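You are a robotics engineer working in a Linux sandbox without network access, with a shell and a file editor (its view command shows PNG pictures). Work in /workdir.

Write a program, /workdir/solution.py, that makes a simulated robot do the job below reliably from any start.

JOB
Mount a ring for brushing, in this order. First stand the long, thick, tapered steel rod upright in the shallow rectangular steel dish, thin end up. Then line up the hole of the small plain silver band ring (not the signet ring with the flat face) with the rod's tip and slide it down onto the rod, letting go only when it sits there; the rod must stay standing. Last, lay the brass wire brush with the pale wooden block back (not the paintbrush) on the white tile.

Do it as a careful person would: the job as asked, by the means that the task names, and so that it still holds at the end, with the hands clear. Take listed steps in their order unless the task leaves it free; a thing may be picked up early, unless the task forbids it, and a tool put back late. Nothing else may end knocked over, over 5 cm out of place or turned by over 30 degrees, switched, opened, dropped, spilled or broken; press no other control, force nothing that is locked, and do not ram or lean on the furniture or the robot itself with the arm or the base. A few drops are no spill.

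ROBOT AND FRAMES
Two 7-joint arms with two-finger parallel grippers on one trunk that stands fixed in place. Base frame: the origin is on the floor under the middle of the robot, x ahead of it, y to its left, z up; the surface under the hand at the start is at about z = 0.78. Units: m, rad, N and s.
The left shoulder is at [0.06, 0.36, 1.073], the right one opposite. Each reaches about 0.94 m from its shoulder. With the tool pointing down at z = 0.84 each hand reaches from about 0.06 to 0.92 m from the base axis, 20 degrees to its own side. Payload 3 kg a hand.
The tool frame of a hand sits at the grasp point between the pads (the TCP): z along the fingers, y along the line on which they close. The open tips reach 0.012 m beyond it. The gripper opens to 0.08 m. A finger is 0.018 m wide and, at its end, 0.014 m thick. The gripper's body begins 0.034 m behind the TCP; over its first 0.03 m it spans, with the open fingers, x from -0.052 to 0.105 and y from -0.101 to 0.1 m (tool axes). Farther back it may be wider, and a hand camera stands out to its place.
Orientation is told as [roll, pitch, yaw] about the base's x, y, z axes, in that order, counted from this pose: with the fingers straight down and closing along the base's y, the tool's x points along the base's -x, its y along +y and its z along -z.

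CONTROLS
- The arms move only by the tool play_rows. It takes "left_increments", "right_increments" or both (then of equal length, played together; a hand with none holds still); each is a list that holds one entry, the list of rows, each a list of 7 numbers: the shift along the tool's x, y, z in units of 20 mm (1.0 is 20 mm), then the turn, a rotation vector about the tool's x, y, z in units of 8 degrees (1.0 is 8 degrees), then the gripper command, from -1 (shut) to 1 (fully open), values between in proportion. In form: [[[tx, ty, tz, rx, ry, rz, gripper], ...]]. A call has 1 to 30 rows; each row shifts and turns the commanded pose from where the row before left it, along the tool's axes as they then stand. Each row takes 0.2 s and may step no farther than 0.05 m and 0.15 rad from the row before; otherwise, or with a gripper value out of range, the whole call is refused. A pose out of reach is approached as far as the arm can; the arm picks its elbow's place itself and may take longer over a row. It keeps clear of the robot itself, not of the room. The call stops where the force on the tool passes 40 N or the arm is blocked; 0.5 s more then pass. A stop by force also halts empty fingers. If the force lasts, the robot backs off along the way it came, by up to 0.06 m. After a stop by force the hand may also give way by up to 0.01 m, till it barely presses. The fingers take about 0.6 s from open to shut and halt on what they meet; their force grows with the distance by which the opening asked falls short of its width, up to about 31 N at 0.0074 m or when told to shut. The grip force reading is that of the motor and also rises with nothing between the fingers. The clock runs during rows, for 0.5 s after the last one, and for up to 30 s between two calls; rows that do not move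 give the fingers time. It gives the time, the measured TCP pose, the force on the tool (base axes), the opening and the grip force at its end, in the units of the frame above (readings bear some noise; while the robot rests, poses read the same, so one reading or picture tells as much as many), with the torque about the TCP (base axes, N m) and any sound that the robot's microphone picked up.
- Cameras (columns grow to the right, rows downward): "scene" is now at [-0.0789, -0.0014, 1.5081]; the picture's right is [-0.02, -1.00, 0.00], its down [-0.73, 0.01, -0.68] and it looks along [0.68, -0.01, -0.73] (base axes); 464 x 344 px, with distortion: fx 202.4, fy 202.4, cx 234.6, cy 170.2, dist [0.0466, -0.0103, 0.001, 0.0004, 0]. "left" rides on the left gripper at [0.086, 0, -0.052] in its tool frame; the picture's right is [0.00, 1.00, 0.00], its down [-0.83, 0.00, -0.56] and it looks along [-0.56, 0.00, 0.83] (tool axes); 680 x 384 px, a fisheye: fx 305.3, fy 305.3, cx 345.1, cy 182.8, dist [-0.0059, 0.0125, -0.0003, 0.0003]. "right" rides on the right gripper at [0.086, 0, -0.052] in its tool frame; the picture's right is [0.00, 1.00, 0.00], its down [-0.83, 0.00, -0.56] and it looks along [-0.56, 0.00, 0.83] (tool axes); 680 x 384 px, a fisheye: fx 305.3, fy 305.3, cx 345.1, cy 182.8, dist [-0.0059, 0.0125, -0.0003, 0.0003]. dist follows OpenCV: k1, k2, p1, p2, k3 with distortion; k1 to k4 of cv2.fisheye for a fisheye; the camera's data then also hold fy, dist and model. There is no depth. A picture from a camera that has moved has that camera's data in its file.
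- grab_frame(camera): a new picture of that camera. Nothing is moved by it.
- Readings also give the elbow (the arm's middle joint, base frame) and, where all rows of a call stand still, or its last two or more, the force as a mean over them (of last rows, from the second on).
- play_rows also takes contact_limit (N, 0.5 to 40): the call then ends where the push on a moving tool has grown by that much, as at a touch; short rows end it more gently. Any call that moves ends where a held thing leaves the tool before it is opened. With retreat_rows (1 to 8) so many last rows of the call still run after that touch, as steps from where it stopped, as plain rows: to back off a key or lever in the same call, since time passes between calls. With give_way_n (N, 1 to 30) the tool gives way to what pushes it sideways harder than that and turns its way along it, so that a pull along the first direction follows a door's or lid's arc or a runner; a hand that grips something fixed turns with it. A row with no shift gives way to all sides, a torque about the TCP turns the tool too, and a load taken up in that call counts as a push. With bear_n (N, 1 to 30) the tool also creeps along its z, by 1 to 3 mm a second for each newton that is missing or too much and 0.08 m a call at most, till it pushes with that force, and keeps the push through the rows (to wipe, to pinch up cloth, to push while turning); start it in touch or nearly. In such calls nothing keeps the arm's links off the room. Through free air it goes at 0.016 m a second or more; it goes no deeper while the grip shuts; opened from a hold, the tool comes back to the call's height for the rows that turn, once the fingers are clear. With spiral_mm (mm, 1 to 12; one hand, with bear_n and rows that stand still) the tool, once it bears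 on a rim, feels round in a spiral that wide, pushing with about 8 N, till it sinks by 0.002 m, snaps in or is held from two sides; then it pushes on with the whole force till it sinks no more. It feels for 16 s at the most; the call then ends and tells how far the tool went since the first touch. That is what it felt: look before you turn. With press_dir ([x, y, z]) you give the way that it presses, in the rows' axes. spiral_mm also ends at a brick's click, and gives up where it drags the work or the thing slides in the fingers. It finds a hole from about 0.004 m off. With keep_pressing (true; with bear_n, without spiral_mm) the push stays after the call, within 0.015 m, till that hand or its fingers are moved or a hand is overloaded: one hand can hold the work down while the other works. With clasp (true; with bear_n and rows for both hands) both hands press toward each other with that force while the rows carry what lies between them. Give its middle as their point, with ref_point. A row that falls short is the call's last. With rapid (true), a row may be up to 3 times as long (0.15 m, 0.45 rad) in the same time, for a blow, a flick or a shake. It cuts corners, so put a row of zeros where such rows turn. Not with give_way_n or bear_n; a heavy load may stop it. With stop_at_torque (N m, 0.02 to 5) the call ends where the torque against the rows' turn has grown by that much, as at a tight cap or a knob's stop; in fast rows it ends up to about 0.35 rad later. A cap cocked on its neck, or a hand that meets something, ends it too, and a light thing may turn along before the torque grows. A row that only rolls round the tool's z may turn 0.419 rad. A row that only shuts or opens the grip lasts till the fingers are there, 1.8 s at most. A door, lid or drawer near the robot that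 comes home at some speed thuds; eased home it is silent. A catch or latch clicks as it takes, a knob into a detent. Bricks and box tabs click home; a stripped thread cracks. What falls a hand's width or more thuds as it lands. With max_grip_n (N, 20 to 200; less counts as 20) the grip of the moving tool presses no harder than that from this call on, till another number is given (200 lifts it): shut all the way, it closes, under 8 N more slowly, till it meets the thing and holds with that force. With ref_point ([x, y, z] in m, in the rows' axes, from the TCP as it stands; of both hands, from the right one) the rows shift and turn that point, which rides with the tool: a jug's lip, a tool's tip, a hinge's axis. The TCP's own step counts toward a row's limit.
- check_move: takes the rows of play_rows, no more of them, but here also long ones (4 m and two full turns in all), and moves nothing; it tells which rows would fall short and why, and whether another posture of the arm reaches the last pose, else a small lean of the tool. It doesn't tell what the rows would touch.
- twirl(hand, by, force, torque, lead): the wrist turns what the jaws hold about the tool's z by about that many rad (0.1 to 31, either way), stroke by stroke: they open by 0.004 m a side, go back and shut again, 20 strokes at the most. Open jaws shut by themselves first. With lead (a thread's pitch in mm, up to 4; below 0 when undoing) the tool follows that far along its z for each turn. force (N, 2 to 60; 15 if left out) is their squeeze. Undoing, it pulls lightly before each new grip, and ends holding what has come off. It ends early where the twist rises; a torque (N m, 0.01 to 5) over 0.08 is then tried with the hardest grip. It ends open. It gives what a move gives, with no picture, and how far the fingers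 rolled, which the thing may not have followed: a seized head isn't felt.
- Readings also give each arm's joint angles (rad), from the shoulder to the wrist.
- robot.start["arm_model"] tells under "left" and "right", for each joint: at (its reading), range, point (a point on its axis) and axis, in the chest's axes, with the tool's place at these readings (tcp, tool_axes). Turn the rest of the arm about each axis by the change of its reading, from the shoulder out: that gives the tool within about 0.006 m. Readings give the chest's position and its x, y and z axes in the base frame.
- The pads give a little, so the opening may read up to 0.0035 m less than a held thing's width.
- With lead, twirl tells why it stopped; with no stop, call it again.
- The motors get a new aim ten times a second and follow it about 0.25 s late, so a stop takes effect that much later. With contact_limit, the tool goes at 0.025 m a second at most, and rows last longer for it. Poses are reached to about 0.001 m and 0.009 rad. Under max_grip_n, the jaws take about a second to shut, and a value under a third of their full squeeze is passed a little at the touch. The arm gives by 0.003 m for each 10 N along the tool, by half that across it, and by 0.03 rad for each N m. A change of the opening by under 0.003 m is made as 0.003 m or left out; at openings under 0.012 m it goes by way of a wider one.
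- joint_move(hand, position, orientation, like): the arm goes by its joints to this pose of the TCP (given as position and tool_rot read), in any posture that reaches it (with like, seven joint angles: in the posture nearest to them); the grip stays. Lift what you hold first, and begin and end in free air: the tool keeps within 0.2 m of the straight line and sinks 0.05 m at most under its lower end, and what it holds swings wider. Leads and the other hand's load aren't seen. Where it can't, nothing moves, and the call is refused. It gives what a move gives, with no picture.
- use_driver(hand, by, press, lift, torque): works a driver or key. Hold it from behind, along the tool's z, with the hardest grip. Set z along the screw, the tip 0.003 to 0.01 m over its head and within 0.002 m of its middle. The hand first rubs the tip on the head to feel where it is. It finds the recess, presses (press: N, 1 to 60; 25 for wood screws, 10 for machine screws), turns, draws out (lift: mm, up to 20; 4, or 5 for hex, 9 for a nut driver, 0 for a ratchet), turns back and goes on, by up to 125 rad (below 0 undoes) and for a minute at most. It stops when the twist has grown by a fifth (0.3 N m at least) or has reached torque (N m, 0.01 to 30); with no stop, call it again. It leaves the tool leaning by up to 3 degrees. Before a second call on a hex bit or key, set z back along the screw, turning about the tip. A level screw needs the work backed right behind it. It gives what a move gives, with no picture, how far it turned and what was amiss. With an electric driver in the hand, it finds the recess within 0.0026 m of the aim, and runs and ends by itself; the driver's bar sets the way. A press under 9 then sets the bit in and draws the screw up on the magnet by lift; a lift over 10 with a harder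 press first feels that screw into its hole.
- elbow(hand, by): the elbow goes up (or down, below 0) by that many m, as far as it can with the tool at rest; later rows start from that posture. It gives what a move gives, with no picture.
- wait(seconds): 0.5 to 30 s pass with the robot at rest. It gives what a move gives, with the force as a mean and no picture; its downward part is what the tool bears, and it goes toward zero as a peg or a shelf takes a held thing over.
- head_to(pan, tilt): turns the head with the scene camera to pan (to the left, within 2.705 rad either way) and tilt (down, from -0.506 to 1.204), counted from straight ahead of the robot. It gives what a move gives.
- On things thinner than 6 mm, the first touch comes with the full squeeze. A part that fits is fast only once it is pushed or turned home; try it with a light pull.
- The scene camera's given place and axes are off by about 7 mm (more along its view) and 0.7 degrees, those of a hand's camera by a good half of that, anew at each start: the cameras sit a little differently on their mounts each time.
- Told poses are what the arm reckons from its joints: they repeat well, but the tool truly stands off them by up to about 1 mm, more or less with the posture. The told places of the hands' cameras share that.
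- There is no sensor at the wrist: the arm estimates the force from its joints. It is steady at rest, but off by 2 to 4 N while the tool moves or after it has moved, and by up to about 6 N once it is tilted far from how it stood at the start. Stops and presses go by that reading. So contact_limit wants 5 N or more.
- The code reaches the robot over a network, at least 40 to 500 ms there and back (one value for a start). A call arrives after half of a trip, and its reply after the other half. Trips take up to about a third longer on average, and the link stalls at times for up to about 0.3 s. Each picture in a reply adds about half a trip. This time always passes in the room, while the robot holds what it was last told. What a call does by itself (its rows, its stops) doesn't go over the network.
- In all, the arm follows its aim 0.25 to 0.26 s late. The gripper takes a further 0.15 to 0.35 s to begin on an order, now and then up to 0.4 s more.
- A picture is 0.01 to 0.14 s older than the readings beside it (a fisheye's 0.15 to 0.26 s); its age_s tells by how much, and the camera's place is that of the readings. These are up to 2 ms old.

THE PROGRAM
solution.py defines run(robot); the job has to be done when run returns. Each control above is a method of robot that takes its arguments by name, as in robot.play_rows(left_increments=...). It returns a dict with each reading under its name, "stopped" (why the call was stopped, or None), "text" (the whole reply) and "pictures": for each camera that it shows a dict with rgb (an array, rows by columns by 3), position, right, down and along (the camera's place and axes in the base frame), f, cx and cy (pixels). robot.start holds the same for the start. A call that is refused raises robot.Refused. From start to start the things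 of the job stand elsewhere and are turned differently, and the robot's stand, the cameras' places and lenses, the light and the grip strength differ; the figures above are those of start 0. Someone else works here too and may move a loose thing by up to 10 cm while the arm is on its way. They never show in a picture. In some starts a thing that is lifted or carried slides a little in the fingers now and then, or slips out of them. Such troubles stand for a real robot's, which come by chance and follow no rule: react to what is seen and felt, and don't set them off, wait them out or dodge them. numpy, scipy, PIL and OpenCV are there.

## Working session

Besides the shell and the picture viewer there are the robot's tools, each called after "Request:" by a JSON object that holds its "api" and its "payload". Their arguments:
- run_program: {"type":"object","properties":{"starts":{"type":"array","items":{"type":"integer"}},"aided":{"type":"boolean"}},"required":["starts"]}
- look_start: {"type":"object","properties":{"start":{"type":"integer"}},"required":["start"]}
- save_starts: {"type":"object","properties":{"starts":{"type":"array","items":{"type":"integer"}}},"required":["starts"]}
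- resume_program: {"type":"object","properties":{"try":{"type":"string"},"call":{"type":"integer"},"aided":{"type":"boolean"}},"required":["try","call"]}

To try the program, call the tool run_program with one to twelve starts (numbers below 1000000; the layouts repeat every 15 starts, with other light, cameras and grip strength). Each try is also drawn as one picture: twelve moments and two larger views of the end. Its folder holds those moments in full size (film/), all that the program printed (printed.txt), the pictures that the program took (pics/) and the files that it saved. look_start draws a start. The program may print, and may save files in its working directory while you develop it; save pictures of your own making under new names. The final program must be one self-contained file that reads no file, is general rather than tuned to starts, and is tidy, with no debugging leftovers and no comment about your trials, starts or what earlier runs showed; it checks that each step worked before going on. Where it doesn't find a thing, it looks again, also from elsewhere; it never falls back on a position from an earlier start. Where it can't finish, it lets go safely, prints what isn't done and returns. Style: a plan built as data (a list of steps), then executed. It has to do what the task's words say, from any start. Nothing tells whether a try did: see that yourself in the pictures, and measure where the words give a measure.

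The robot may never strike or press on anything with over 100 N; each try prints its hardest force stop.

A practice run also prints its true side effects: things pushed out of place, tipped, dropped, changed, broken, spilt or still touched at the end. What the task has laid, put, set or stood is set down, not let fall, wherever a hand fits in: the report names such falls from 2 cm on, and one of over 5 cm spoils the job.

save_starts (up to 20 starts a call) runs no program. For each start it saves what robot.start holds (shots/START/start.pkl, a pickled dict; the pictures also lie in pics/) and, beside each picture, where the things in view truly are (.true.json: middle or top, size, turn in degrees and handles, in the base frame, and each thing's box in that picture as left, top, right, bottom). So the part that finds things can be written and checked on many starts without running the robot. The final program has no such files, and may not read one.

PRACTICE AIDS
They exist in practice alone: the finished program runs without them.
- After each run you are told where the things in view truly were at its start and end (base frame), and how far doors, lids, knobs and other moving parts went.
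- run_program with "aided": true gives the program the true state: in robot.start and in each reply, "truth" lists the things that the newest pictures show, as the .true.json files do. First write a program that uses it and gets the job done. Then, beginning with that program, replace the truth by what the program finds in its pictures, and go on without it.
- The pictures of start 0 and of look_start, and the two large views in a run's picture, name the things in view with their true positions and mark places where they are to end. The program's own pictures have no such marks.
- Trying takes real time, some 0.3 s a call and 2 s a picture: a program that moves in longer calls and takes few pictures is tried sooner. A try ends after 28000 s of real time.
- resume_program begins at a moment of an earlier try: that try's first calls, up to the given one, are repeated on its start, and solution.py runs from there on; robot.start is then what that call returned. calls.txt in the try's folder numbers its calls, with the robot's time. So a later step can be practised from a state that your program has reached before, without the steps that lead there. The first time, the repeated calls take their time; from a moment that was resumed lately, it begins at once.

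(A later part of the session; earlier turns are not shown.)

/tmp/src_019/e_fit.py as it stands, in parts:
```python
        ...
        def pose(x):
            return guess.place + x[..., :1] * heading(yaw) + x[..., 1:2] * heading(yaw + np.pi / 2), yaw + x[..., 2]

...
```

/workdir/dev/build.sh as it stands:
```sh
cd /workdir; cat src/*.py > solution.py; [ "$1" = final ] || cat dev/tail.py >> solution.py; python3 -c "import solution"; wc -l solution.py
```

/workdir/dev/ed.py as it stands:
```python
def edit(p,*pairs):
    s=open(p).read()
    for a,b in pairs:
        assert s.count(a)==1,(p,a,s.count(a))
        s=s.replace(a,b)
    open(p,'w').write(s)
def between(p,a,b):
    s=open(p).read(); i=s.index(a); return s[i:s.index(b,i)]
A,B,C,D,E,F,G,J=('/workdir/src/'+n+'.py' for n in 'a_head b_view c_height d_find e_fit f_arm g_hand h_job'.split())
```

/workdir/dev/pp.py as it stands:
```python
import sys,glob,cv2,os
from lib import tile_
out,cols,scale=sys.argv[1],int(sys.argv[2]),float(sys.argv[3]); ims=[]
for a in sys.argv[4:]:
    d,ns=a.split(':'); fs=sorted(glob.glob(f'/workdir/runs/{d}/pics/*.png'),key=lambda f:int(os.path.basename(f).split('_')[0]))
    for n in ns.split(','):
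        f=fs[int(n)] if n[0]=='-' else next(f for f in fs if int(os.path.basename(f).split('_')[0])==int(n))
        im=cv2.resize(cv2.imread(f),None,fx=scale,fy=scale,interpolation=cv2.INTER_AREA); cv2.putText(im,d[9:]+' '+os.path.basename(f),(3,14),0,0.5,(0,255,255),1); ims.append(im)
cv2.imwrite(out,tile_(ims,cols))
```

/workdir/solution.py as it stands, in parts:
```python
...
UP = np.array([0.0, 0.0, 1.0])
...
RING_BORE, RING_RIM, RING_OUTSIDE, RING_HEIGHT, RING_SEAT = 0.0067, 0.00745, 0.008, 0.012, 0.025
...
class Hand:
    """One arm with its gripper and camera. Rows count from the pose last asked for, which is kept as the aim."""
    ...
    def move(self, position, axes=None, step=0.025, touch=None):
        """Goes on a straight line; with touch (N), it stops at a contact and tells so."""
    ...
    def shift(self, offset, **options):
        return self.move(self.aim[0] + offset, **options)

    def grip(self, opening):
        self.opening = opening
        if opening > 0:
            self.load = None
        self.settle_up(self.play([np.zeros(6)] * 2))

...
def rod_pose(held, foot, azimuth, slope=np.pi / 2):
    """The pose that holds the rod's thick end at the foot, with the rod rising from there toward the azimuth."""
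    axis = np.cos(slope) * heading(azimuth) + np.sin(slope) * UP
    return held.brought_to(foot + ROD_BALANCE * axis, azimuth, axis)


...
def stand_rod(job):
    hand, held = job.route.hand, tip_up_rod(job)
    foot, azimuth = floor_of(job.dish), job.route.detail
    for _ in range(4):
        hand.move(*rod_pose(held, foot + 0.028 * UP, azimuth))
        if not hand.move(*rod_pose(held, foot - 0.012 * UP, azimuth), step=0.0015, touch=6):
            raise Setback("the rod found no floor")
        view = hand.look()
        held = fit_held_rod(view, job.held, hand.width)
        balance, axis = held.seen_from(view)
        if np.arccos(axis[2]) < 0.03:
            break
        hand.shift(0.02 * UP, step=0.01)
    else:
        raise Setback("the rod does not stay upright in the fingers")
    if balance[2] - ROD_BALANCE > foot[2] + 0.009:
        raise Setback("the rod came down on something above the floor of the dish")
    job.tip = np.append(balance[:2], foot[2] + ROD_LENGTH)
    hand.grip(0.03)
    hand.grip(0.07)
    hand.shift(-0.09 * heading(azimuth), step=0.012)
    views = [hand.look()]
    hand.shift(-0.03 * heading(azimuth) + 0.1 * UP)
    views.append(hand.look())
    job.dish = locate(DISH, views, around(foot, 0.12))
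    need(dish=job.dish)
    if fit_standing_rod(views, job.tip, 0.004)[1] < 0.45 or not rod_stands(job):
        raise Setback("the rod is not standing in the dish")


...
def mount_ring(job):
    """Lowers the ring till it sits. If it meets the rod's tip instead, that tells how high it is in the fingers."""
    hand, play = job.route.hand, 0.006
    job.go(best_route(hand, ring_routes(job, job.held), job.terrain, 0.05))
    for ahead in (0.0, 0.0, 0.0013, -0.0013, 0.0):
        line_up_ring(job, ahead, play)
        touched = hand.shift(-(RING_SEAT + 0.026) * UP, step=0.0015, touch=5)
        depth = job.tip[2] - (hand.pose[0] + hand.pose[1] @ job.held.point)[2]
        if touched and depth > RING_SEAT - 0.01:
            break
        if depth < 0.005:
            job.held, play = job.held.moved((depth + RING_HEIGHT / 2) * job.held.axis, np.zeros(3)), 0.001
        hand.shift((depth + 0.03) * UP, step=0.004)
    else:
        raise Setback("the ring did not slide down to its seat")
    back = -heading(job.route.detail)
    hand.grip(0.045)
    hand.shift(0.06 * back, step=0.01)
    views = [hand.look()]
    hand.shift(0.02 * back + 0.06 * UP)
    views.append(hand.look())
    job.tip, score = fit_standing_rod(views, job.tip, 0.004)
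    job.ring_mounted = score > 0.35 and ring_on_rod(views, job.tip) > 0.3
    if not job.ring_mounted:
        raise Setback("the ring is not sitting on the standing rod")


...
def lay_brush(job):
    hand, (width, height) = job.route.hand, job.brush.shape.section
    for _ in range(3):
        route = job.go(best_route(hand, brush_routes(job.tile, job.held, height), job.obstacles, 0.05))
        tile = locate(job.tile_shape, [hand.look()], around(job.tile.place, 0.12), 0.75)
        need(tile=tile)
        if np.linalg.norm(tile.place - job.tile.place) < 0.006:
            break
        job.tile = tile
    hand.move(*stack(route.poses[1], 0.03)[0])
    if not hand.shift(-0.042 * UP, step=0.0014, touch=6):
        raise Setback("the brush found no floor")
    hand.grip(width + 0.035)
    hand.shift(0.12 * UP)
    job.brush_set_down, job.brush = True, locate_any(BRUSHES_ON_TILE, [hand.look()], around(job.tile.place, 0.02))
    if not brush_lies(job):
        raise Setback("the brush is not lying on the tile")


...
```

Request:
{"api": "resume_program", "payload": {"try": "028_start89", "call": 165, "aided": true}}

```text
start 89: the program ran to its end; ended at 260 s after 1 calls; force stops 0; side effects: ring plain is still touched; picture: runs/030_start89/film.png
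truly, at the start (base frame, m): ring mandrel middle [0.662, -0.148, 0.789], turned 93.0 degrees; done dish top [0.559, -0.266, 0.784], turned -95.0 degrees; plain band ring middle [0.258, 0.273, 0.786], turned 149.0 degrees; brass wire brush middle [0.241, -0.223, 0.798], turned -165.0 degrees; white tile top [0.295, 0.143, 0.786], turned -94.0 degrees; polishing mop middle [0.52, 0.283, 0.888], turned to -0.0 degrees (shut 0.0, open 360.0); steel dish middle [0.559, -0.266, 0.789], turned -95.0 degrees; square needle file middle [0.489, -0.254, 0.783], turned -92.0 degrees; fine emery stick middle [0.454, 0.2, 0.783], turned -89.0 degrees; pink plastic bowl middle [0.505, -0.015, 0.8], turned -90.0 degrees; borax cake middle [0.505, -0.015, 0.794], turned -90.0 degrees; coarse emery stick middle [0.428, 0.2, 0.783], turned -93.0 degrees; round needle file middle [0.467, -0.246, 0.783], turned -89.0 degrees; round-nose pliers handle middle [0.464, -0.411, 0.783], turned to 0.0 degrees (shut 0.0, open 28.0); round-nose pliers middle [0.471, -0.423, 0.784], turned 6.0 degrees; flat needle file middle [0.445, -0.238, 0.783], turned -86.0 degrees
truly, at the end (base frame, m): ring mandrel middle [0.556, -0.262, 0.894], turned -84.0 degrees; done dish top [0.559, -0.266, 0.784], turned -95.0 degrees; plain band ring middle [0.556, -0.262, 1.002], turned -70.0 degrees; brass wire brush middle [0.241, -0.223, 0.798], turned -165.0 degrees; white tile top [0.295, 0.143, 0.786], turned -94.0 degrees; steel dish middle [0.559, -0.266, 0.789], turned -95.0 degrees; square needle file middle [0.489, -0.254, 0.783], turned -92.0 degrees; round needle file middle [0.467, -0.246, 0.783], turned -89.0 degrees; flat needle file middle [0.445, -0.238, 0.783], turned -86.0 degrees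; round-nose pliers handle middle [0.464, -0.411, 0.783], turned to 0.0 degrees (shut 0.0, open 28.0); round-nose pliers middle [0.471, -0.423, 0.784], turned 6.0 degrees; flat-nose pliers middle [0.35, -0.228, 0.784], turned 9.0 degrees; flat-nose pliers handle middle [0.35, -0.217, 0.783], turned to 0.0 degrees (shut 0.0, open 28.0); pink plastic bowl middle [0.505, -0.015, 0.8], turned -90.0 degrees; borax cake middle [0.505, -0.015, 0.794], turned -90.0 degrees; tweezers arm middle [0.296, -0.251, 0.784], turned to 0.0 degrees (shut 0.0, open 4.0)
truly, parts that move: polishing mop turns from 0 (shut) to 360 (open) degrees: -0 at the start, -0 to -0 on the way, -0 at the end; round-nose pliers handle turns from 0 (shut) to 28 (open) degrees: 0 at the start, 0 to 0 on the way, 0 at the end; polisher switch turns from 13 (shut) to -13 (open) degrees: 13 at the start, 13 to 13 on the way, 13 at the end; flat-nose pliers handle turns from 0 (shut) to 28 (open) degrees: 0 at the start, 0 to 0 on the way, 0 at the end; tweezers arm turns from 0 (shut) to 4 (open) degrees: 0 at the start, 0 to 0 on the way, 0 at the end; scale tare button slides from 0 (shut) to 2 (open) mm: -0 at the start, -0 to -0 on the way, -0 at the end; bath lid turns from 0 (shut) to 105 (open) degrees: -0 at the start, -0 to -0 on the way, -0 at the end; bath switch turns from 13 (shut) to -13 (open) degrees: 13 at the start, 13 to 13 on the way, 13 at the end
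stopped in row 8 (right hand): the force on the tool changed by as much as was asked; the commanded pose now lies on the row's line, as far along as the tool got [0.5555, -0.2623, 1.0124] [0.003, 0.77, 1.747] [-2.9, 4.2, 1.9] 0.0156
[('ring mandrel', [0.556, -0.262, 0.894], 90), ('plain band ring', [0.556, -0.262, 1.002], 1)]
```

Request:
{"api": "resume_program", "payload": {"try": "028_start89", "call": 179, "aided": true}}

```text
start 89: the program ran to its end; ended at 279 s after 1 calls; force stops 0; side effects: ring plain is still touched; picture: runs/031_start89/film.png
truly, at the start (base frame, m): ring mandrel middle [0.662, -0.148, 0.789], turned 93.0 degrees; done dish top [0.559, -0.266, 0.784], turned -95.0 degrees; plain band ring middle [0.258, 0.273, 0.786], turned 149.0 degrees; brass wire brush middle [0.241, -0.223, 0.798], turned -165.0 degrees; white tile top [0.295, 0.143, 0.786], turned -94.0 degrees; polishing mop middle [0.52, 0.283, 0.888], turned to -0.0 degrees (shut 0.0, open 360.0); steel dish middle [0.559, -0.266, 0.789], turned -95.0 degrees; square needle file middle [0.489, -0.254, 0.783], turned -92.0 degrees; fine emery stick middle [0.454, 0.2, 0.783], turned -89.0 degrees; pink plastic bowl middle [0.505, -0.015, 0.8], turned -90.0 degrees; borax cake middle [0.505, -0.015, 0.794], turned -90.0 degrees; coarse emery stick middle [0.428, 0.2, 0.783], turned -93.0 degrees; round needle file middle [0.467, -0.246, 0.783], turned -89.0 degrees; round-nose pliers handle middle [0.464, -0.411, 0.783], turned to 0.0 degrees (shut 0.0, open 28.0); round-nose pliers middle [0.471, -0.423, 0.784], turned 6.0 degrees; flat needle file middle [0.445, -0.238, 0.783], turned -86.0 degrees
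truly, at the end (base frame, m): ring mandrel middle [0.556, -0.262, 0.894], turned -124.0 degrees; done dish top [0.559, -0.266, 0.784], turned -95.0 degrees; plain band ring middle [0.556, -0.26, 1.01], turned -70.0 degrees; brass wire brush middle [0.241, -0.223, 0.798], turned -165.0 degrees; white tile top [0.295, 0.143, 0.786], turned -94.0 degrees; steel dish middle [0.559, -0.266, 0.789], turned -95.0 degrees; square needle file middle [0.489, -0.254, 0.783], turned -92.0 degrees; round needle file middle [0.467, -0.246, 0.783], turned -89.0 degrees; flat needle file middle [0.445, -0.238, 0.783], turned -86.0 degrees; round-nose pliers handle middle [0.464, -0.411, 0.783], turned to 0.0 degrees (shut 0.0, open 28.0); round-nose pliers middle [0.471, -0.423, 0.784], turned 6.0 degrees; flat-nose pliers middle [0.35, -0.228, 0.784], turned 9.0 degrees; flat-nose pliers handle middle [0.35, -0.217, 0.783], turned to 0.0 degrees (shut 0.0, open 28.0); pink plastic bowl middle [0.505, -0.015, 0.8], turned -90.0 degrees; borax cake middle [0.505, -0.015, 0.794], turned -90.0 degrees; tweezers arm middle [0.296, -0.251, 0.784], turned to 0.0 degrees (shut 0.0, open 4.0)
truly, parts that move: polishing mop turns from 0 (shut) to 360 (open) degrees: -0 at the start, -0 to -0 on the way, -0 at the end; round-nose pliers handle turns from 0 (shut) to 28 (open) degrees: 0 at the start, 0 to 0 on the way, 0 at the end; flat-nose pliers handle turns from 0 (shut) to 28 (open) degrees: 0 at the start, 0 to 0 on the way, 0 at the end; tweezers arm turns from 0 (shut) to 4 (open) degrees: 0 at the start, 0 to 0 on the way, 0 at the end
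stopped in row 3 (right hand): the force on the tool changed by as much as was asked; the commanded pose now lies on the row's line, as far along as the tool got [0.5561, -0.2611, 1.0205] [-0.007, 0.763, 1.74] [-2.8, 3.0, 2.3] 0.0156
[('ring mandrel', [0.556, -0.262, 0.894], 90), ('plain band ring', [0.556, -0.26, 1.01], 1)]
```

```bash
cd /workdir; cp /tmp/final_027.py solution.py; ls runs | tail -3
```

```text
029_start89
030_start89
031_start89
```

```bash
cd /workdir; cp -r src /tmp/src_028; dev/py - <<'EOF'
from ed import *
edit(G,('''    def grip(self, opening):
''','''    def lower(self, depth, force):
        """Lowers a load that should come to rest at this depth, and tells whether it was stopped. The force reading may
        mislead, so a stop well short of that depth counts only if it comes again at the same height."""
        level, last_stop = self.aim[0][2] - depth, np.inf
        while self.shift((level - 0.012 - self.aim[0][2]) * UP, step=0.0015, touch=force):
            height = self.pose[0][2]
            if height < level + 0.003 or height > last_stop - 0.0015:
                return True
            last_stop = height
        return False

    def grip(self, opening):
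'''))
edit(J,('''if not hand.move(*rod_pose(held, foot - 0.012 * UP, azimuth), step=0.0015, touch=6):''','''if not hand.lower(0.028, 6):'''),
('''touched = hand.shift(-(RING_SEAT + 0.026) * UP, step=0.0015, touch=5)''','''touched = hand.lower(0.014 + RING_SEAT, 5)'''),
('''if not hand.shift(-0.042 * UP, step=0.0014, touch=6):''','''if not hand.lower(0.03, 6):'''))
EOF
sh dev/build.sh final; awk 'length>120' solution.py; diff /tmp/final_027.py solution.py; grep -h STOP runs/02[2-6]*/log.txt | sed -E 's/.*row ([0-9]+).*, ([0-9.]+)\)\]$/\1 \2/' | awk '{k=($2>0.0205?"brush":($2>0.017?"rod":"ring")); print k,$1}' | sort | uniq -c | sort -k2,2 -k3,3n | awk '{printf "%s row%s x%s; ",$2,$3,$1}'
```

```text
1536 solution.py
976a977,987
>     def lower(self, depth, force):
>         """Lowers a load that should come to rest at this depth, and tells whether it was stopped. The force reading may
>         mislead, so a stop well short of that depth counts only if it comes again at the same height."""
>         level, last_stop = self.aim[0][2] - depth, np.inf
>         while self.shift((level - 0.012 - self.aim[0][2]) * UP, step=0.0015, touch=force):
>             height = self.pose[0][2]
>             if height < level + 0.003 or height > last_stop - 0.0015:
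>                 return True
>             last_stop = height
>         return False
> 
1280c1291
<         if not hand.move(*rod_pose(held, foot - 0.012 * UP, azimuth), step=0.0015, touch=6):
---
>         if not hand.lower(0.028, 6):
1374c1385
<         touched = hand.shift(-(RING_SEAT + 0.026) * UP, step=0.0015, touch=5)
---
>         touched = hand.lower(0.014 + RING_SEAT, 5)
1445c1456
<     if not hand.shift(-0.042 * UP, step=0.0014, touch=6):
---
>     if not hand.lower(0.03, 6):
brush rowSTOP x1; brush row2 x1; brush row8 x1; brush row11 x1; brush row22 x3; brush row23 x7; brush row24 x3; ring row4 x4; ring row6 x1; ring row21 x1; ring row23 x1; ring row24 x1; ring row25 x4; ring row26 x7; ring row27 x1; ring row28 x3; ring row29 x1; ring row30 x1; rod row9 x1; rod row14 x1; rod row18 x2; rod row19 x4; rod row20 x8; rod row21 x8; rod row22 x6; rod row29 x1; rod row30 x1; 
```

```bash
cd /workdir; cp solution.py /tmp/final_032.py; cat >> solution.py <<'EOF'


def run(robot):
    hand = Hand(robot, "right")
    hand.opening = 0.0
    settle = hand.settle_up
    def spy(reply, *a):
        print(bool(reply["stopped"]), reply["right_position"], reply["right_contact_force"]); return settle(reply, *a)
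    hand.settle_up = spy
    print("rests:", hand.lower(hand.pose[0][2] - 0.9895, 5))
    r = robot.grab_frame(camera="right")
    print([(t["name"], t.get("centre"), t.get("tilt")) for t in r["truth"] if "ring" in t["name"] and "brick" not in t["name"]])
EOF
```

```text
(no output)
```

Request:
{"api": "resume_program", "payload": {"try": "028_start89", "call": 165, "aided": true}}

```text
start 89: the program ran to its end; ended at 264 s after 2 calls; force stops 0; side effects: ring plain is still touched; picture: runs/032_start89/film.png
truly, at the start (base frame, m): ring mandrel middle [0.662, -0.148, 0.789], turned 93.0 degrees; done dish top [0.559, -0.266, 0.784], turned -95.0 degrees; plain band ring middle [0.258, 0.273, 0.786], turned 149.0 degrees; brass wire brush middle [0.241, -0.223, 0.798], turned -165.0 degrees; white tile top [0.295, 0.143, 0.786], turned -94.0 degrees; polishing mop middle [0.52, 0.283, 0.888], turned to -0.0 degrees (shut 0.0, open 360.0); steel dish middle [0.559, -0.266, 0.789], turned -95.0 degrees; square needle file middle [0.489, -0.254, 0.783], turned -92.0 degrees; fine emery stick middle [0.454, 0.2, 0.783], turned -89.0 degrees; pink plastic bowl middle [0.505, -0.015, 0.8], turned -90.0 degrees; borax cake middle [0.505, -0.015, 0.794], turned -90.0 degrees; coarse emery stick middle [0.428, 0.2, 0.783], turned -93.0 degrees; round needle file middle [0.467, -0.246, 0.783], turned -89.0 degrees; round-nose pliers handle middle [0.464, -0.411, 0.783], turned to 0.0 degrees (shut 0.0, open 28.0); round-nose pliers middle [0.471, -0.423, 0.784], turned 6.0 degrees; flat needle file middle [0.445, -0.238, 0.783], turned -86.0 degrees
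truly, at the end (base frame, m): ring mandrel middle [0.556, -0.262, 0.894], turned -76.0 degrees; done dish top [0.559, -0.266, 0.784], turned -95.0 degrees; plain band ring middle [0.556, -0.261, 0.979], turned -70.0 degrees; brass wire brush middle [0.241, -0.223, 0.798], turned -165.0 degrees; white tile top [0.295, 0.143, 0.786], turned -94.0 degrees; steel dish middle [0.559, -0.266, 0.789], turned -95.0 degrees; square needle file middle [0.489, -0.254, 0.783], turned -92.0 degrees; round needle file middle [0.467, -0.246, 0.783], turned -89.0 degrees; flat needle file middle [0.445, -0.238, 0.783], turned -86.0 degrees; round-nose pliers handle middle [0.464, -0.411, 0.783], turned to 0.0 degrees (shut 0.0, open 28.0); round-nose pliers middle [0.471, -0.423, 0.784], turned 6.0 degrees; flat-nose pliers middle [0.35, -0.228, 0.784], turned 9.0 degrees; flat-nose pliers handle middle [0.35, -0.217, 0.783], turned to 0.0 degrees (shut 0.0, open 28.0); pink plastic bowl middle [0.505, -0.015, 0.8], turned -90.0 degrees; borax cake middle [0.505, -0.015, 0.794], turned -90.0 degrees; tweezers arm middle [0.296, -0.251, 0.784], turned to 0.0 degrees (shut 0.0, open 4.0)
truly, parts that move: polishing mop turns from 0 (shut) to 360 (open) degrees: -0 at the start, -0 to -0 on the way, -0 at the end; round-nose pliers handle turns from 0 (shut) to 28 (open) degrees: 0 at the start, 0 to 0 on the way, 0 at the end; flat-nose pliers handle turns from 0 (shut) to 28 (open) degrees: 0 at the start, 0 to 0 on the way, 0 at the end; tweezers arm turns from 0 (shut) to 4 (open) degrees: 0 at the start, 0 to 0 on the way, 0 at the end
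True [0.5556, -0.2619, 0.9892] [-1.9, 2.6, 3.3]
rests: True
[('ring mandrel', [0.556, -0.262, 0.894], 90), ('plain band ring', [0.556, -0.261, 0.979], 1)]
```

Request:
{"api": "resume_program", "payload": {"try": "028_start89", "call": 179, "aided": true}}

```text
start 89: the program ran to its end; ended at 282 s after 3 calls; force stops 0; side effects: ring plain is still touched; picture: runs/033_start89/film.png
truly, at the start (base frame, m): ring mandrel middle [0.662, -0.148, 0.789], turned 93.0 degrees; done dish top [0.559, -0.266, 0.784], turned -95.0 degrees; plain band ring middle [0.258, 0.273, 0.786], turned 149.0 degrees; brass wire brush middle [0.241, -0.223, 0.798], turned -165.0 degrees; white tile top [0.295, 0.143, 0.786], turned -94.0 degrees; polishing mop middle [0.52, 0.283, 0.888], turned to -0.0 degrees (shut 0.0, open 360.0); steel dish middle [0.559, -0.266, 0.789], turned -95.0 degrees; square needle file middle [0.489, -0.254, 0.783], turned -92.0 degrees; fine emery stick middle [0.454, 0.2, 0.783], turned -89.0 degrees; pink plastic bowl middle [0.505, -0.015, 0.8], turned -90.0 degrees; borax cake middle [0.505, -0.015, 0.794], turned -90.0 degrees; coarse emery stick middle [0.428, 0.2, 0.783], turned -93.0 degrees; round needle file middle [0.467, -0.246, 0.783], turned -89.0 degrees; round-nose pliers handle middle [0.464, -0.411, 0.783], turned to 0.0 degrees (shut 0.0, open 28.0); round-nose pliers middle [0.471, -0.423, 0.784], turned 6.0 degrees; flat needle file middle [0.445, -0.238, 0.783], turned -86.0 degrees
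truly, at the end (base frame, m): ring mandrel middle [0.556, -0.262, 0.894], turned 173.0 degrees; done dish top [0.559, -0.266, 0.784], turned -95.0 degrees; plain band ring middle [0.556, -0.26, 1.01], turned -70.0 degrees; brass wire brush middle [0.241, -0.223, 0.798], turned -165.0 degrees; white tile top [0.295, 0.143, 0.786], turned -94.0 degrees; steel dish middle [0.559, -0.266, 0.789], turned -95.0 degrees; square needle file middle [0.489, -0.254, 0.783], turned -92.0 degrees; round needle file middle [0.467, -0.246, 0.783], turned -89.0 degrees; flat needle file middle [0.445, -0.238, 0.783], turned -86.0 degrees; round-nose pliers handle middle [0.464, -0.411, 0.783], turned to 0.0 degrees (shut 0.0, open 28.0); round-nose pliers middle [0.471, -0.423, 0.784], turned 6.0 degrees; flat-nose pliers middle [0.35, -0.228, 0.784], turned 9.0 degrees; flat-nose pliers handle middle [0.35, -0.217, 0.783], turned to 0.0 degrees (shut 0.0, open 28.0); pink plastic bowl middle [0.505, -0.015, 0.8], turned -90.0 degrees; borax cake middle [0.505, -0.015, 0.794], turned -90.0 degrees; tweezers arm middle [0.296, -0.251, 0.784], turned to 0.0 degrees (shut 0.0, open 4.0)
truly, parts that move: polishing mop turns from 0 (shut) to 360 (open) degrees: -0 at the start, -0 to -0 on the way, -0 at the end; round-nose pliers handle turns from 0 (shut) to 28 (open) degrees: 0 at the start, 0 to 0 on the way, 0 at the end; flat-nose pliers handle turns from 0 (shut) to 28 (open) degrees: 0 at the start, 0 to 0 on the way, 0 at the end; tweezers arm turns from 0 (shut) to 4 (open) degrees: 0 at the start, 0 to 0 on the way, 0 at the end
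True [0.5563, -0.2609, 1.0205] [-3.6, 2.1, 1.7]
True [0.5564, -0.2606, 1.0205] [-4.1, 3.1, 2.3]
rests: True
[('ring mandrel', [0.556, -0.262, 0.894], 90), ('plain band ring', [0.556, -0.26, 1.01], 1)]
```

```bash
cd /workdir; cp /tmp/final_032.py solution.py; md5sum solution.py; tail -12 solution.py
```

```text
c3df28baecff72008bd9108a32d523d7  solution.py
        if job.route:
            job.route.hand.mishaps.append(job.route.posture)


def run(robot):
    job = Job(robot)
    while job.setbacks < MOST_SETBACKS and (step := next(open_steps(job, PLAN), None)):
        attempt(job, step)
    for step in open_steps(job, TAKING_STOCK + LEAVING):
        attempt(job, step)
    for step in open_steps(job, PLAN):
        print("Not done:", step.what)
```

Request:
{"api": "run_program", "payload": {"starts": [94,95,96,97,98]}}

```text
start 94: the program ran to its end; ended at 548 s after 314 calls; force stops 0; side effects: none; picture: runs/034_start94/film.png
truly, at the start (base frame, m): ring mandrel middle [0.679, 0.034, 0.789], turned 152.0 degrees; done dish top [0.658, -0.37, 0.784], turned 51.0 degrees; brass wire brush middle [0.241, -0.224, 0.798], turned -165.0 degrees; white tile top [0.295, 0.143, 0.786], turned -94.0 degrees; polishing mop middle [0.52, 0.283, 0.888], turned to -0.0 degrees (shut 0.0, open 360.0); square needle file middle [0.489, -0.254, 0.783], turned -92.0 degrees; round needle file middle [0.467, -0.246, 0.783], turned -89.0 degrees; flat needle file middle [0.445, -0.238, 0.783], turned -86.0 degrees; flat-nose pliers middle [0.35, -0.228, 0.784], turned 9.0 degrees; flat-nose pliers handle middle [0.35, -0.217, 0.783], turned to 0.0 degrees (shut 0.0, open 28.0); bench polisher middle [0.52, 0.42, 0.859], turned -90.0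 degrees; round-nose pliers handle middle [0.464, -0.411, 0.783], turned to 0.0 degrees (shut 0.0, open 28.0); fine emery stick middle [0.454, 0.199, 0.783], turned -89.0 degrees; round-nose pliers middle [0.47, -0.423, 0.784], turned 6.0 degrees; pink plastic bowl middle [0.505, -0.015, 0.8], turned -90.0 degrees; steel dish middle [0.658, -0.37, 0.789], turned 51.0 degrees
truly, at the end (base frame, m): ring mandrel middle [0.657, -0.369, 0.894], turned 9.0 degrees; done dish top [0.658, -0.37, 0.784], turned 51.0 degrees; plain band ring middle [0.657, -0.369, 0.979], turned -109.0 degrees; brass wire brush middle [0.298, 0.147, 0.805], turned -174.0 degrees; white tile top [0.295, 0.143, 0.786], turned -94.0 degrees; bath lid middle [0.469, -0.79, 0.908], turned to -0.0 degrees (shut 0.0, open 105.0); steel bench block middle [0.365, -0.53, 0.79], turned -82.0 degrees; scale tare button middle [0.439, -0.615, 0.799], slid to -0.0 (shut 0.0, open 0.002); bench polisher middle [0.52, 0.42, 0.859], turned -90.0 degrees; ultrasonic bath middle [0.47, -0.79, 0.842], turned -90.0 degrees; bench polisher plug middle [0.62, 0.637, 0.885], turned 0.0 degrees; soldering brick middle [0.281, -0.364, 0.798], turned -90.0 degrees; scale middle [0.525, -0.56, 0.789], turned -90.0 degrees; bath switch middle [0.41, -0.84, 0.816], turned to 13.0 degrees (shut 13.0, open -13.0); rouge bar middle [0.37, 0.37, 0.791], turned -75.0 degrees; polisher switch middle [0.456, 0.385, 0.809], turned to 13.0 degrees (shut 13.0, open -13.0)
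truly, parts that move: polishing mop turns from 0 (shut) to 360 (open) degrees: -0 at the start, -0 to -0 on the way, -0 at the end; flat-nose pliers handle turns from 0 (shut) to 28 (open) degrees: 0 at the start, 0 to 0 on the way, 0 at the end; round-nose pliers handle turns from 0 (shut) to 28 (open) degrees: 0 at the start, 0 to 0 on the way, 0 at the end; polisher switch turns from 13 (shut) to -13 (open) degrees: 13 at the start, 13 to 13 on the way, 13 at the end; scale tare button slides from 0 (shut) to 2 (open) mm: -0 at the start, -0 to -0 on the way, -0 at the end; tweezers arm turns from 0 (shut) to 4 (open) degrees: 0 at the start, 0 to 0 on the way, 0 at the end; bath lid turns from 0 (shut) to 105 (open) degrees: -0 at the start, -0 to -0 on the way, -0 at the end; catch drawer slides from 0 (shut) to 270 (open) mm: 0 at the start, 0 to 0 on the way, 0 at the end
Could not stand the rod in the dish: the thing slipped out of the fingers

start 95: the program ran to its end; ended at 494 s after 300 calls; force stops 0; side effects: none; picture: runs/034_start95/film.png
truly, at the start (base frame, m): ring mandrel middle [0.653, 0.073, 0.79], turned -128.0 degrees; done dish top [0.612, -0.316, 0.784], turned -68.0 degrees; plain band ring middle [0.478, 0.174, 0.786], turned -2.0 degrees; brass wire brush middle [0.241, -0.224, 0.798], turned -165.0 degrees; white tile top [0.295, 0.143, 0.786], turned -94.0 degrees; polishing mop middle [0.52, 0.283, 0.888], turned to -0.0 degrees (shut 0.0, open 360.0); steel dish middle [0.612, -0.316, 0.789], turned -68.0 degrees; fine emery stick middle [0.454, 0.199, 0.783], turned -89.0 degrees; coarse emery stick middle [0.428, 0.199, 0.783], turned -93.0 degrees; square needle file middle [0.489, -0.254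, 0.783], turned -92.0 degrees; bench polisher middle [0.52, 0.42, 0.859], turned -90.0 degrees; round needle file middle [0.467, -0.246, 0.783], turned -89.0 degrees; round-nose pliers handle middle [0.464, -0.411, 0.783], turned to 0.0 degrees (shut 0.0, open 28.0); flat needle file middle [0.445, -0.238, 0.783], turned -86.0 degrees; pink plastic bowl middle [0.505, -0.015, 0.8], turned -90.0 degrees; round-nose pliers middle [0.47, -0.423, 0.784], turned 6.0 degrees
truly, at the end (base frame, m): ring mandrel middle [0.613, -0.314, 0.894], turned -3.0 degrees; done dish top [0.612, -0.316, 0.784], turned -68.0 degrees; plain band ring middle [0.613, -0.314, 0.979], turned 166.0 degrees; brass wire brush middle [0.299, 0.147, 0.805], turned -176.0 degrees; white tile top [0.295, 0.143, 0.786], turned -94.0 degrees; bath lid middle [0.469, -0.79, 0.908], turned to -0.0 degrees (shut 0.0, open 105.0); steel bench block middle [0.365, -0.53, 0.79], turned -82.0 degrees; scale tare button middle [0.439, -0.615, 0.799], slid to -0.0 (shut 0.0, open 0.002); bench polisher middle [0.52, 0.42, 0.859], turned -90.0 degrees; ultrasonic bath middle [0.47, -0.79, 0.842], turned -90.0 degrees; bench polisher plug middle [0.62, 0.637, 0.885], turned 0.0 degrees; soldering brick middle [0.281, -0.364, 0.798], turned -90.0 degrees; bath switch middle [0.41, -0.84, 0.816], turned to 13.0 degrees (shut 13.0, open -13.0); scale middle [0.525, -0.56, 0.789], turned -90.0 degrees; rouge bar middle [0.37, 0.37, 0.791], turned -75.0 degrees; polisher switch middle [0.456, 0.385, 0.809], turned to 13.0 degrees (shut 13.0, open -13.0)
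truly, parts that move: polishing mop turns from 0 (shut) to 360 (open) degrees: -0 at the start, -0 to -0 on the way, -0 at the end; round-nose pliers handle turns from 0 (shut) to 28 (open) degrees: 0 at the start, 0 to 0 on the way, 0 at the end; polisher switch turns from 13 (shut) to -13 (open) degrees: 13 at the start, 13 to 13 on the way, 13 at the end; flat-nose pliers handle turns from 0 (shut) to 28 (open) degrees: 0 at the start, 0 to 0 on the way, 0 at the end; scale tare button slides from 0 (shut) to 2 (open) mm: -0 at the start, -0 to -0 on the way, -0 at the end; tweezers arm turns from 0 (shut) to 4 (open) degrees: 0 at the start, 0 to 0 on the way, 0 at the end; bath lid turns from 0 (shut) to 105 (open) degrees: -0 at the start, -0 to -0 on the way, -0 at the end; catch drawer slides from 0 (shut) to 270 (open) mm: 0 at the start, 0 to 0 on the way, 0 at the end
Could not slide the ring onto the rod: the ring is not to be seen

start 96: the program ran to its end; ended at 278 s after 196 calls; force stops 0; side effects: none; picture: runs/034_start96/film.png
truly, at the start (base frame, m): ring mandrel middle [0.658, -0.149, 0.79], turned 92.0 degrees; done dish top [0.564, -0.315, 0.784], turned -80.0 degrees; plain band ring middle [0.489, 0.103, 0.786], turned 151.0 degrees; brass wire brush middle [0.41, -0.305, 0.798], turned 96.0 degrees; white tile top [0.295, 0.143, 0.786], turned -94.0 degrees; pink plastic bowl middle [0.505, -0.015, 0.8], turned -90.0 degrees; borax cake middle [0.505, -0.015, 0.794], turned -90.0 degrees; polishing mop middle [0.52, 0.283, 0.888], turned to -0.0 degrees (shut 0.0, open 360.0); fine emery stick middle [0.454, 0.199, 0.783], turned -89.0 degrees; coarse emery stick middle [0.428, 0.199, 0.783], turned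 -93.0 degrees; paintbrush middle [0.357, -0.038, 0.784], turned -147.0 degrees; white tile offcut middle [0.301, 0.144, 0.783], turned -90.0 degrees; round-nose pliers handle middle [0.464, -0.411, 0.783], turned to 0.0 degrees (shut 0.0, open 28.0); steel dish middle [0.564, -0.315, 0.789], turned -80.0 degrees; square needle file middle [0.489, -0.254, 0.783], turned -92.0 degrees; round needle file middle [0.467, -0.246, 0.783], turned -89.0 degrees
truly, at the end (base frame, m): ring mandrel middle [0.563, -0.312, 0.894], turned -23.0 degrees; done dish top [0.564, -0.315, 0.784], turned -80.0 degrees; plain band ring middle [0.563, -0.312, 0.979], turned 110.0 degrees; brass wire brush middle [0.3, 0.147, 0.805], turned 3.0 degrees; white tile top [0.295, 0.143, 0.786], turned -94.0 degrees; bath lid middle [0.469, -0.79, 0.908], turned to -0.0 degrees (shut 0.0, open 105.0); steel bench block middle [0.365, -0.53, 0.79], turned -82.0 degrees; scale tare button middle [0.439, -0.615, 0.799], slid to -0.0 (shut 0.0, open 0.002); bench polisher middle [0.52, 0.42, 0.859], turned -90.0 degrees; ultrasonic bath middle [0.47, -0.79, 0.842], turned -90.0 degrees; bench polisher plug middle [0.62, 0.637, 0.885], turned 0.0 degrees; soldering brick middle [0.281, -0.364, 0.798], turned -90.0 degrees; scale middle [0.525, -0.56, 0.789], turned -90.0 degrees; bath switch middle [0.41, -0.84, 0.816], turned to 13.0 degrees (shut 13.0, open -13.0); rouge bar middle [0.37, 0.37, 0.791], turned -75.0 degrees; round-nose pliers middle [0.47, -0.423, 0.784], turned 6.0 degrees
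truly, parts that move: polishing mop turns from 0 (shut) to 360 (open) degrees: -0 at the start, -0 to -0 on the way, -0 at the end; round-nose pliers handle turns from 0 (shut) to 28 (open) degrees: 0 at the start, 0 to 0 on the way, 0 at the end; polisher switch turns from 13 (shut) to -13 (open) degrees: 13 at the start, 13 to 13 on the way, 13 at the end; flat-nose pliers handle turns from 0 (shut) to 28 (open) degrees: 0 at the start, 0 to 0 on the way, 0 at the end; tweezers arm turns from 0 (shut) to 4 (open) degrees: 0 at the start, 0 to 0 on the way, 0 at the end; scale tare button slides from 0 (shut) to 2 (open) mm: -0 at the start, -0 to -0 on the way, -0 at the end; bath lid turns from 0 (shut) to 105 (open) degrees: -0 at the start, -0 to -0 on the way, -0 at the end; catch drawer slides from 0 (shut) to 270 (open) mm: 0 at the start, 0 to 0 on the way, 0 at the end

start 97: the program ran to its end; ended at 289 s after 202 calls; force stops 0; side effects: none; picture: runs/034_start97/film.png
truly, at the start (base frame, m): ring mandrel middle [0.632, 0.008, 0.789], turned 117.0 degrees; done dish top [0.612, -0.192, 0.784], turned 117.0 degrees; plain band ring middle [0.39, -0.132, 0.786], turned 55.0 degrees; brass wire brush middle [0.241, -0.223, 0.798], turned -165.0 degrees; white tile top [0.295, 0.143, 0.786], turned -94.0 degrees; polishing mop middle [0.52, 0.283, 0.888], turned to -0.0 degrees (shut 0.0, open 360.0); round-nose pliers handle middle [0.464, -0.411, 0.783], turned to 0.0 degrees (shut 0.0, open 28.0); round-nose pliers middle [0.471, -0.423, 0.784], turned 6.0 degrees; square needle file middle [0.489, -0.254, 0.783], turned -92.0 degrees; round needle file middle [0.467, -0.246, 0.783], turned -89.0 degrees; pink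 plastic bowl middle [0.505, -0.015, 0.8], turned -90.0 degrees; fine emery stick middle [0.454, 0.2, 0.783], turned -89.0 degrees; borax cake middle [0.505, -0.015, 0.794], turned -90.0 degrees; flat needle file middle [0.445, -0.238, 0.783], turned -86.0 degrees; flat-nose pliers middle [0.35, -0.228, 0.784], turned 9.0 degrees; soldering brick middle [0.281, -0.364, 0.798], turned -90.0 degrees
truly, at the end (base frame, m): ring mandrel middle [0.609, -0.189, 0.894], turned 0.0 degrees; done dish top [0.612, -0.192, 0.784], turned 117.0 degrees; brass wire brush middle [0.299, 0.148, 0.805], turned -175.0 degrees; white tile top [0.295, 0.143, 0.786], turned -94.0 degrees; bath lid middle [0.469, -0.79, 0.908], turned to -0.0 degrees (shut 0.0, open 105.0); steel bench block middle [0.365, -0.53, 0.79], turned -82.0 degrees; scale tare button middle [0.439, -0.615, 0.799], slid to -0.0 (shut 0.0, open 0.002); bench polisher middle [0.52, 0.42, 0.859], turned -90.0 degrees; ultrasonic bath middle [0.47, -0.79, 0.842], turned -90.0 degrees; bench polisher plug middle [0.62, 0.638, 0.885], turned 0.0 degrees; soldering brick middle [0.281, -0.364, 0.798], turned -90.0 degrees; scale middle [0.525, -0.56, 0.789], turned -90.0 degrees; bath switch middle [0.41, -0.84, 0.816], turned to 13.0 degrees (shut 13.0, open -13.0); rouge bar middle [0.37, 0.37, 0.791], turned -75.0 degrees; polisher switch middle [0.455, 0.385, 0.809], turned to 13.0 degrees (shut 13.0, open -13.0); round-nose pliers middle [0.471, -0.423, 0.784], turned 6.0 degrees
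truly, parts that move: polishing mop turns from 0 (shut) to 360 (open) degrees: -0 at the start, -0 to -0 on the way, -0 at the end; round-nose pliers handle turns from 0 (shut) to 28 (open) degrees: 0 at the start, 0 to 0 on the way, 0 at the end; polisher switch turns from 13 (shut) to -13 (open) degrees: 13 at the start, 13 to 13 on the way, 13 at the end; flat-nose pliers handle turns from 0 (shut) to 28 (open) degrees: 0 at the start, 0 to 0 on the way, 0 at the end; tweezers arm turns from 0 (shut) to 4 (open) degrees: 0 at the start, 0 to 0 on the way, 0 at the end; scale tare button slides from 0 (shut) to 2 (open) mm: -0 at the start, -0 to -0 on the way, -0 at the end; bath lid turns from 0 (shut) to 105 (open) degrees: -0 at the start, -0 to -0 on the way, -0 at the end; catch drawer slides from 0 (shut) to 270 (open) mm: 0 at the start, 0 to 0 on the way, 0 at the end

start 98: the program ran to its end; ended at 271 s after 202 calls; force stops 0; side effects: none; picture: runs/034_start98/film.png
truly, at the start (base frame, m): ring mandrel middle [0.66, -0.092, 0.789], turned 121.0 degrees; done dish top [0.654, -0.308, 0.784], turned -139.0 degrees; brass wire brush middle [0.251, -0.221, 0.798], turned -175.0 degrees; white tile top [0.295, 0.143, 0.786], turned -94.0 degrees; polishing mop middle [0.52, 0.283, 0.888], turned to -0.0 degrees (shut 0.0, open 360.0); bench polisher middle [0.52, 0.42, 0.859], turned -90.0 degrees; fine emery stick middle [0.454, 0.199, 0.783], turned -89.0 degrees; square needle file middle [0.489, -0.254, 0.783], turned -92.0 degrees; round-nose pliers handle middle [0.464, -0.411, 0.783], turned to 0.0 degrees (shut 0.0, open 28.0); coarse emery stick middle [0.428, 0.199, 0.783], turned -93.0 degrees; round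 needle file middle [0.467, -0.246, 0.783], turned -89.0 degrees; round-nose pliers middle [0.47, -0.423, 0.784], turned 6.0 degrees; polisher switch middle [0.456, 0.385, 0.809], turned to 13.0 degrees (shut 13.0, open -13.0); flat needle file middle [0.445, -0.238, 0.783], turned -86.0 degrees; steel dish middle [0.654, -0.308, 0.789], turned -139.0 degrees; flat-nose pliers middle [0.35, -0.228, 0.784], turned 9.0 degrees
truly, at the end (base frame, m): ring mandrel middle [0.653, -0.307, 0.894], turned 6.0 degrees; done dish top [0.654, -0.308, 0.784], turned -139.0 degrees; plain band ring middle [0.653, -0.307, 0.979], turned -150.0 degrees; brass wire brush middle [0.298, 0.147, 0.805], turned -175.0 degrees; white tile top [0.295, 0.143, 0.786], turned -94.0 degrees; bath lid middle [0.469, -0.79, 0.908], turned to -0.0 degrees (shut 0.0, open 105.0); steel bench block middle [0.365, -0.53, 0.79], turned -82.0 degrees; scale tare button middle [0.439, -0.615, 0.799], slid to -0.0 (shut 0.0, open 0.002); bench polisher middle [0.52, 0.42, 0.859], turned -90.0 degrees; ultrasonic bath middle [0.47, -0.79, 0.842], turned -90.0 degrees; bench polisher plug middle [0.62, 0.637, 0.885], turned 0.0 degrees; soldering brick middle [0.281, -0.364, 0.798], turned -90.0 degrees; scale middle [0.525, -0.56, 0.789], turned -90.0 degrees; bath switch middle [0.41, -0.84, 0.816], turned to 13.0 degrees (shut 13.0, open -13.0); rouge bar middle [0.37, 0.37, 0.791], turned -75.0 degrees; polisher switch middle [0.456, 0.385, 0.809], turned to 13.0 degrees (shut 13.0, open -13.0)
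truly, parts that move: polishing mop turns from 0 (shut) to 360 (open) degrees: -0 at the start, -0 to -0 on the way, -0 at the end; round-nose pliers handle turns from 0 (shut) to 28 (open) degrees: 0 at the start, 0 to 0 on the way, 0 at the end; polisher switch turns from 13 (shut) to -13 (open) degrees: 13 at the start, 13 to 13 on the way, 13 at the end; flat-nose pliers handle turns from 0 (shut) to 28 (open) degrees: 0 at the start, 0 to 0 on the way, 0 at the end; tweezers arm turns from 0 (shut) to 4 (open) degrees: 0 at the start, 0 to 0 on the way, 0 at the end; scale tare button slides from 0 (shut) to 2 (open) mm: -0 at the start, -0 to -0 on the way, -0 at the end; bath lid turns from 0 (shut) to 105 (open) degrees: -0 at the start, -0 to -0 on the way, -0 at the end; catch drawer slides from 0 (shut) to 270 (open) mm: 0 at the start, 0 to 0 on the way, 0 at the end
```

```bash
cd /workdir; for s in 94 95 97; do echo "$s: $(ls runs/034_start$s/pics/*.png | xargs -n1 basename | sed 's/.png//' | tail -n +22 | tr '\n' ' ')"; done; dev/py - <<'EOF'
import glob,os,subprocess
def nums(s): return [int(os.path.basename(f).split('_')[0]) for f in sorted(glob.glob(f'/workdir/runs/034_start{s}/pics/*.png'))][21:]
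a,b=nums(94),nums(95)
k=next(i for i in range(2,len(a)) if i>=20)
subprocess.run(['dev/py','dev/pp.py','/tmp/o.png','2','1',f'034_start94:{a[0]},{a[20]}',f'034_start95:{b[6]},{b[25]}','034_start97:-5,-4'])
EOF
```

```text
94: 119_right 124_right 143_right 147_right 151_right 156_right 162_right 166_right 172_right 176_right 181_right 192_left 196_left 200_left 205_left 210_left 215_left 220_left 224_left 230_left 240_right 245_right 260_right 264_right 270_right 273_right 281_right 284_right 300_right 303_right 306_right 319_right 322_right 334_left 348_left 354_left 
95: 119_right 123_right 139_right 144_right 150_right 153_right 161_right 171_right 176_right 180_right 184_right 190_right 194_right 200_right 204_right 210_right 220_left 224_left 228_left 233_left 238_left 242_left 248_left 252_left 257_left 265_left 268_left 283_left 286_left 289_left 302_left 306_left 316_left 330_left 337_left 
97: 114_right 119_right 132_right 137_right 142_right 146_right 156_right 159_right 174_right 177_right 180_right 194_right 197_right 209_left 224_left 230_left 
```

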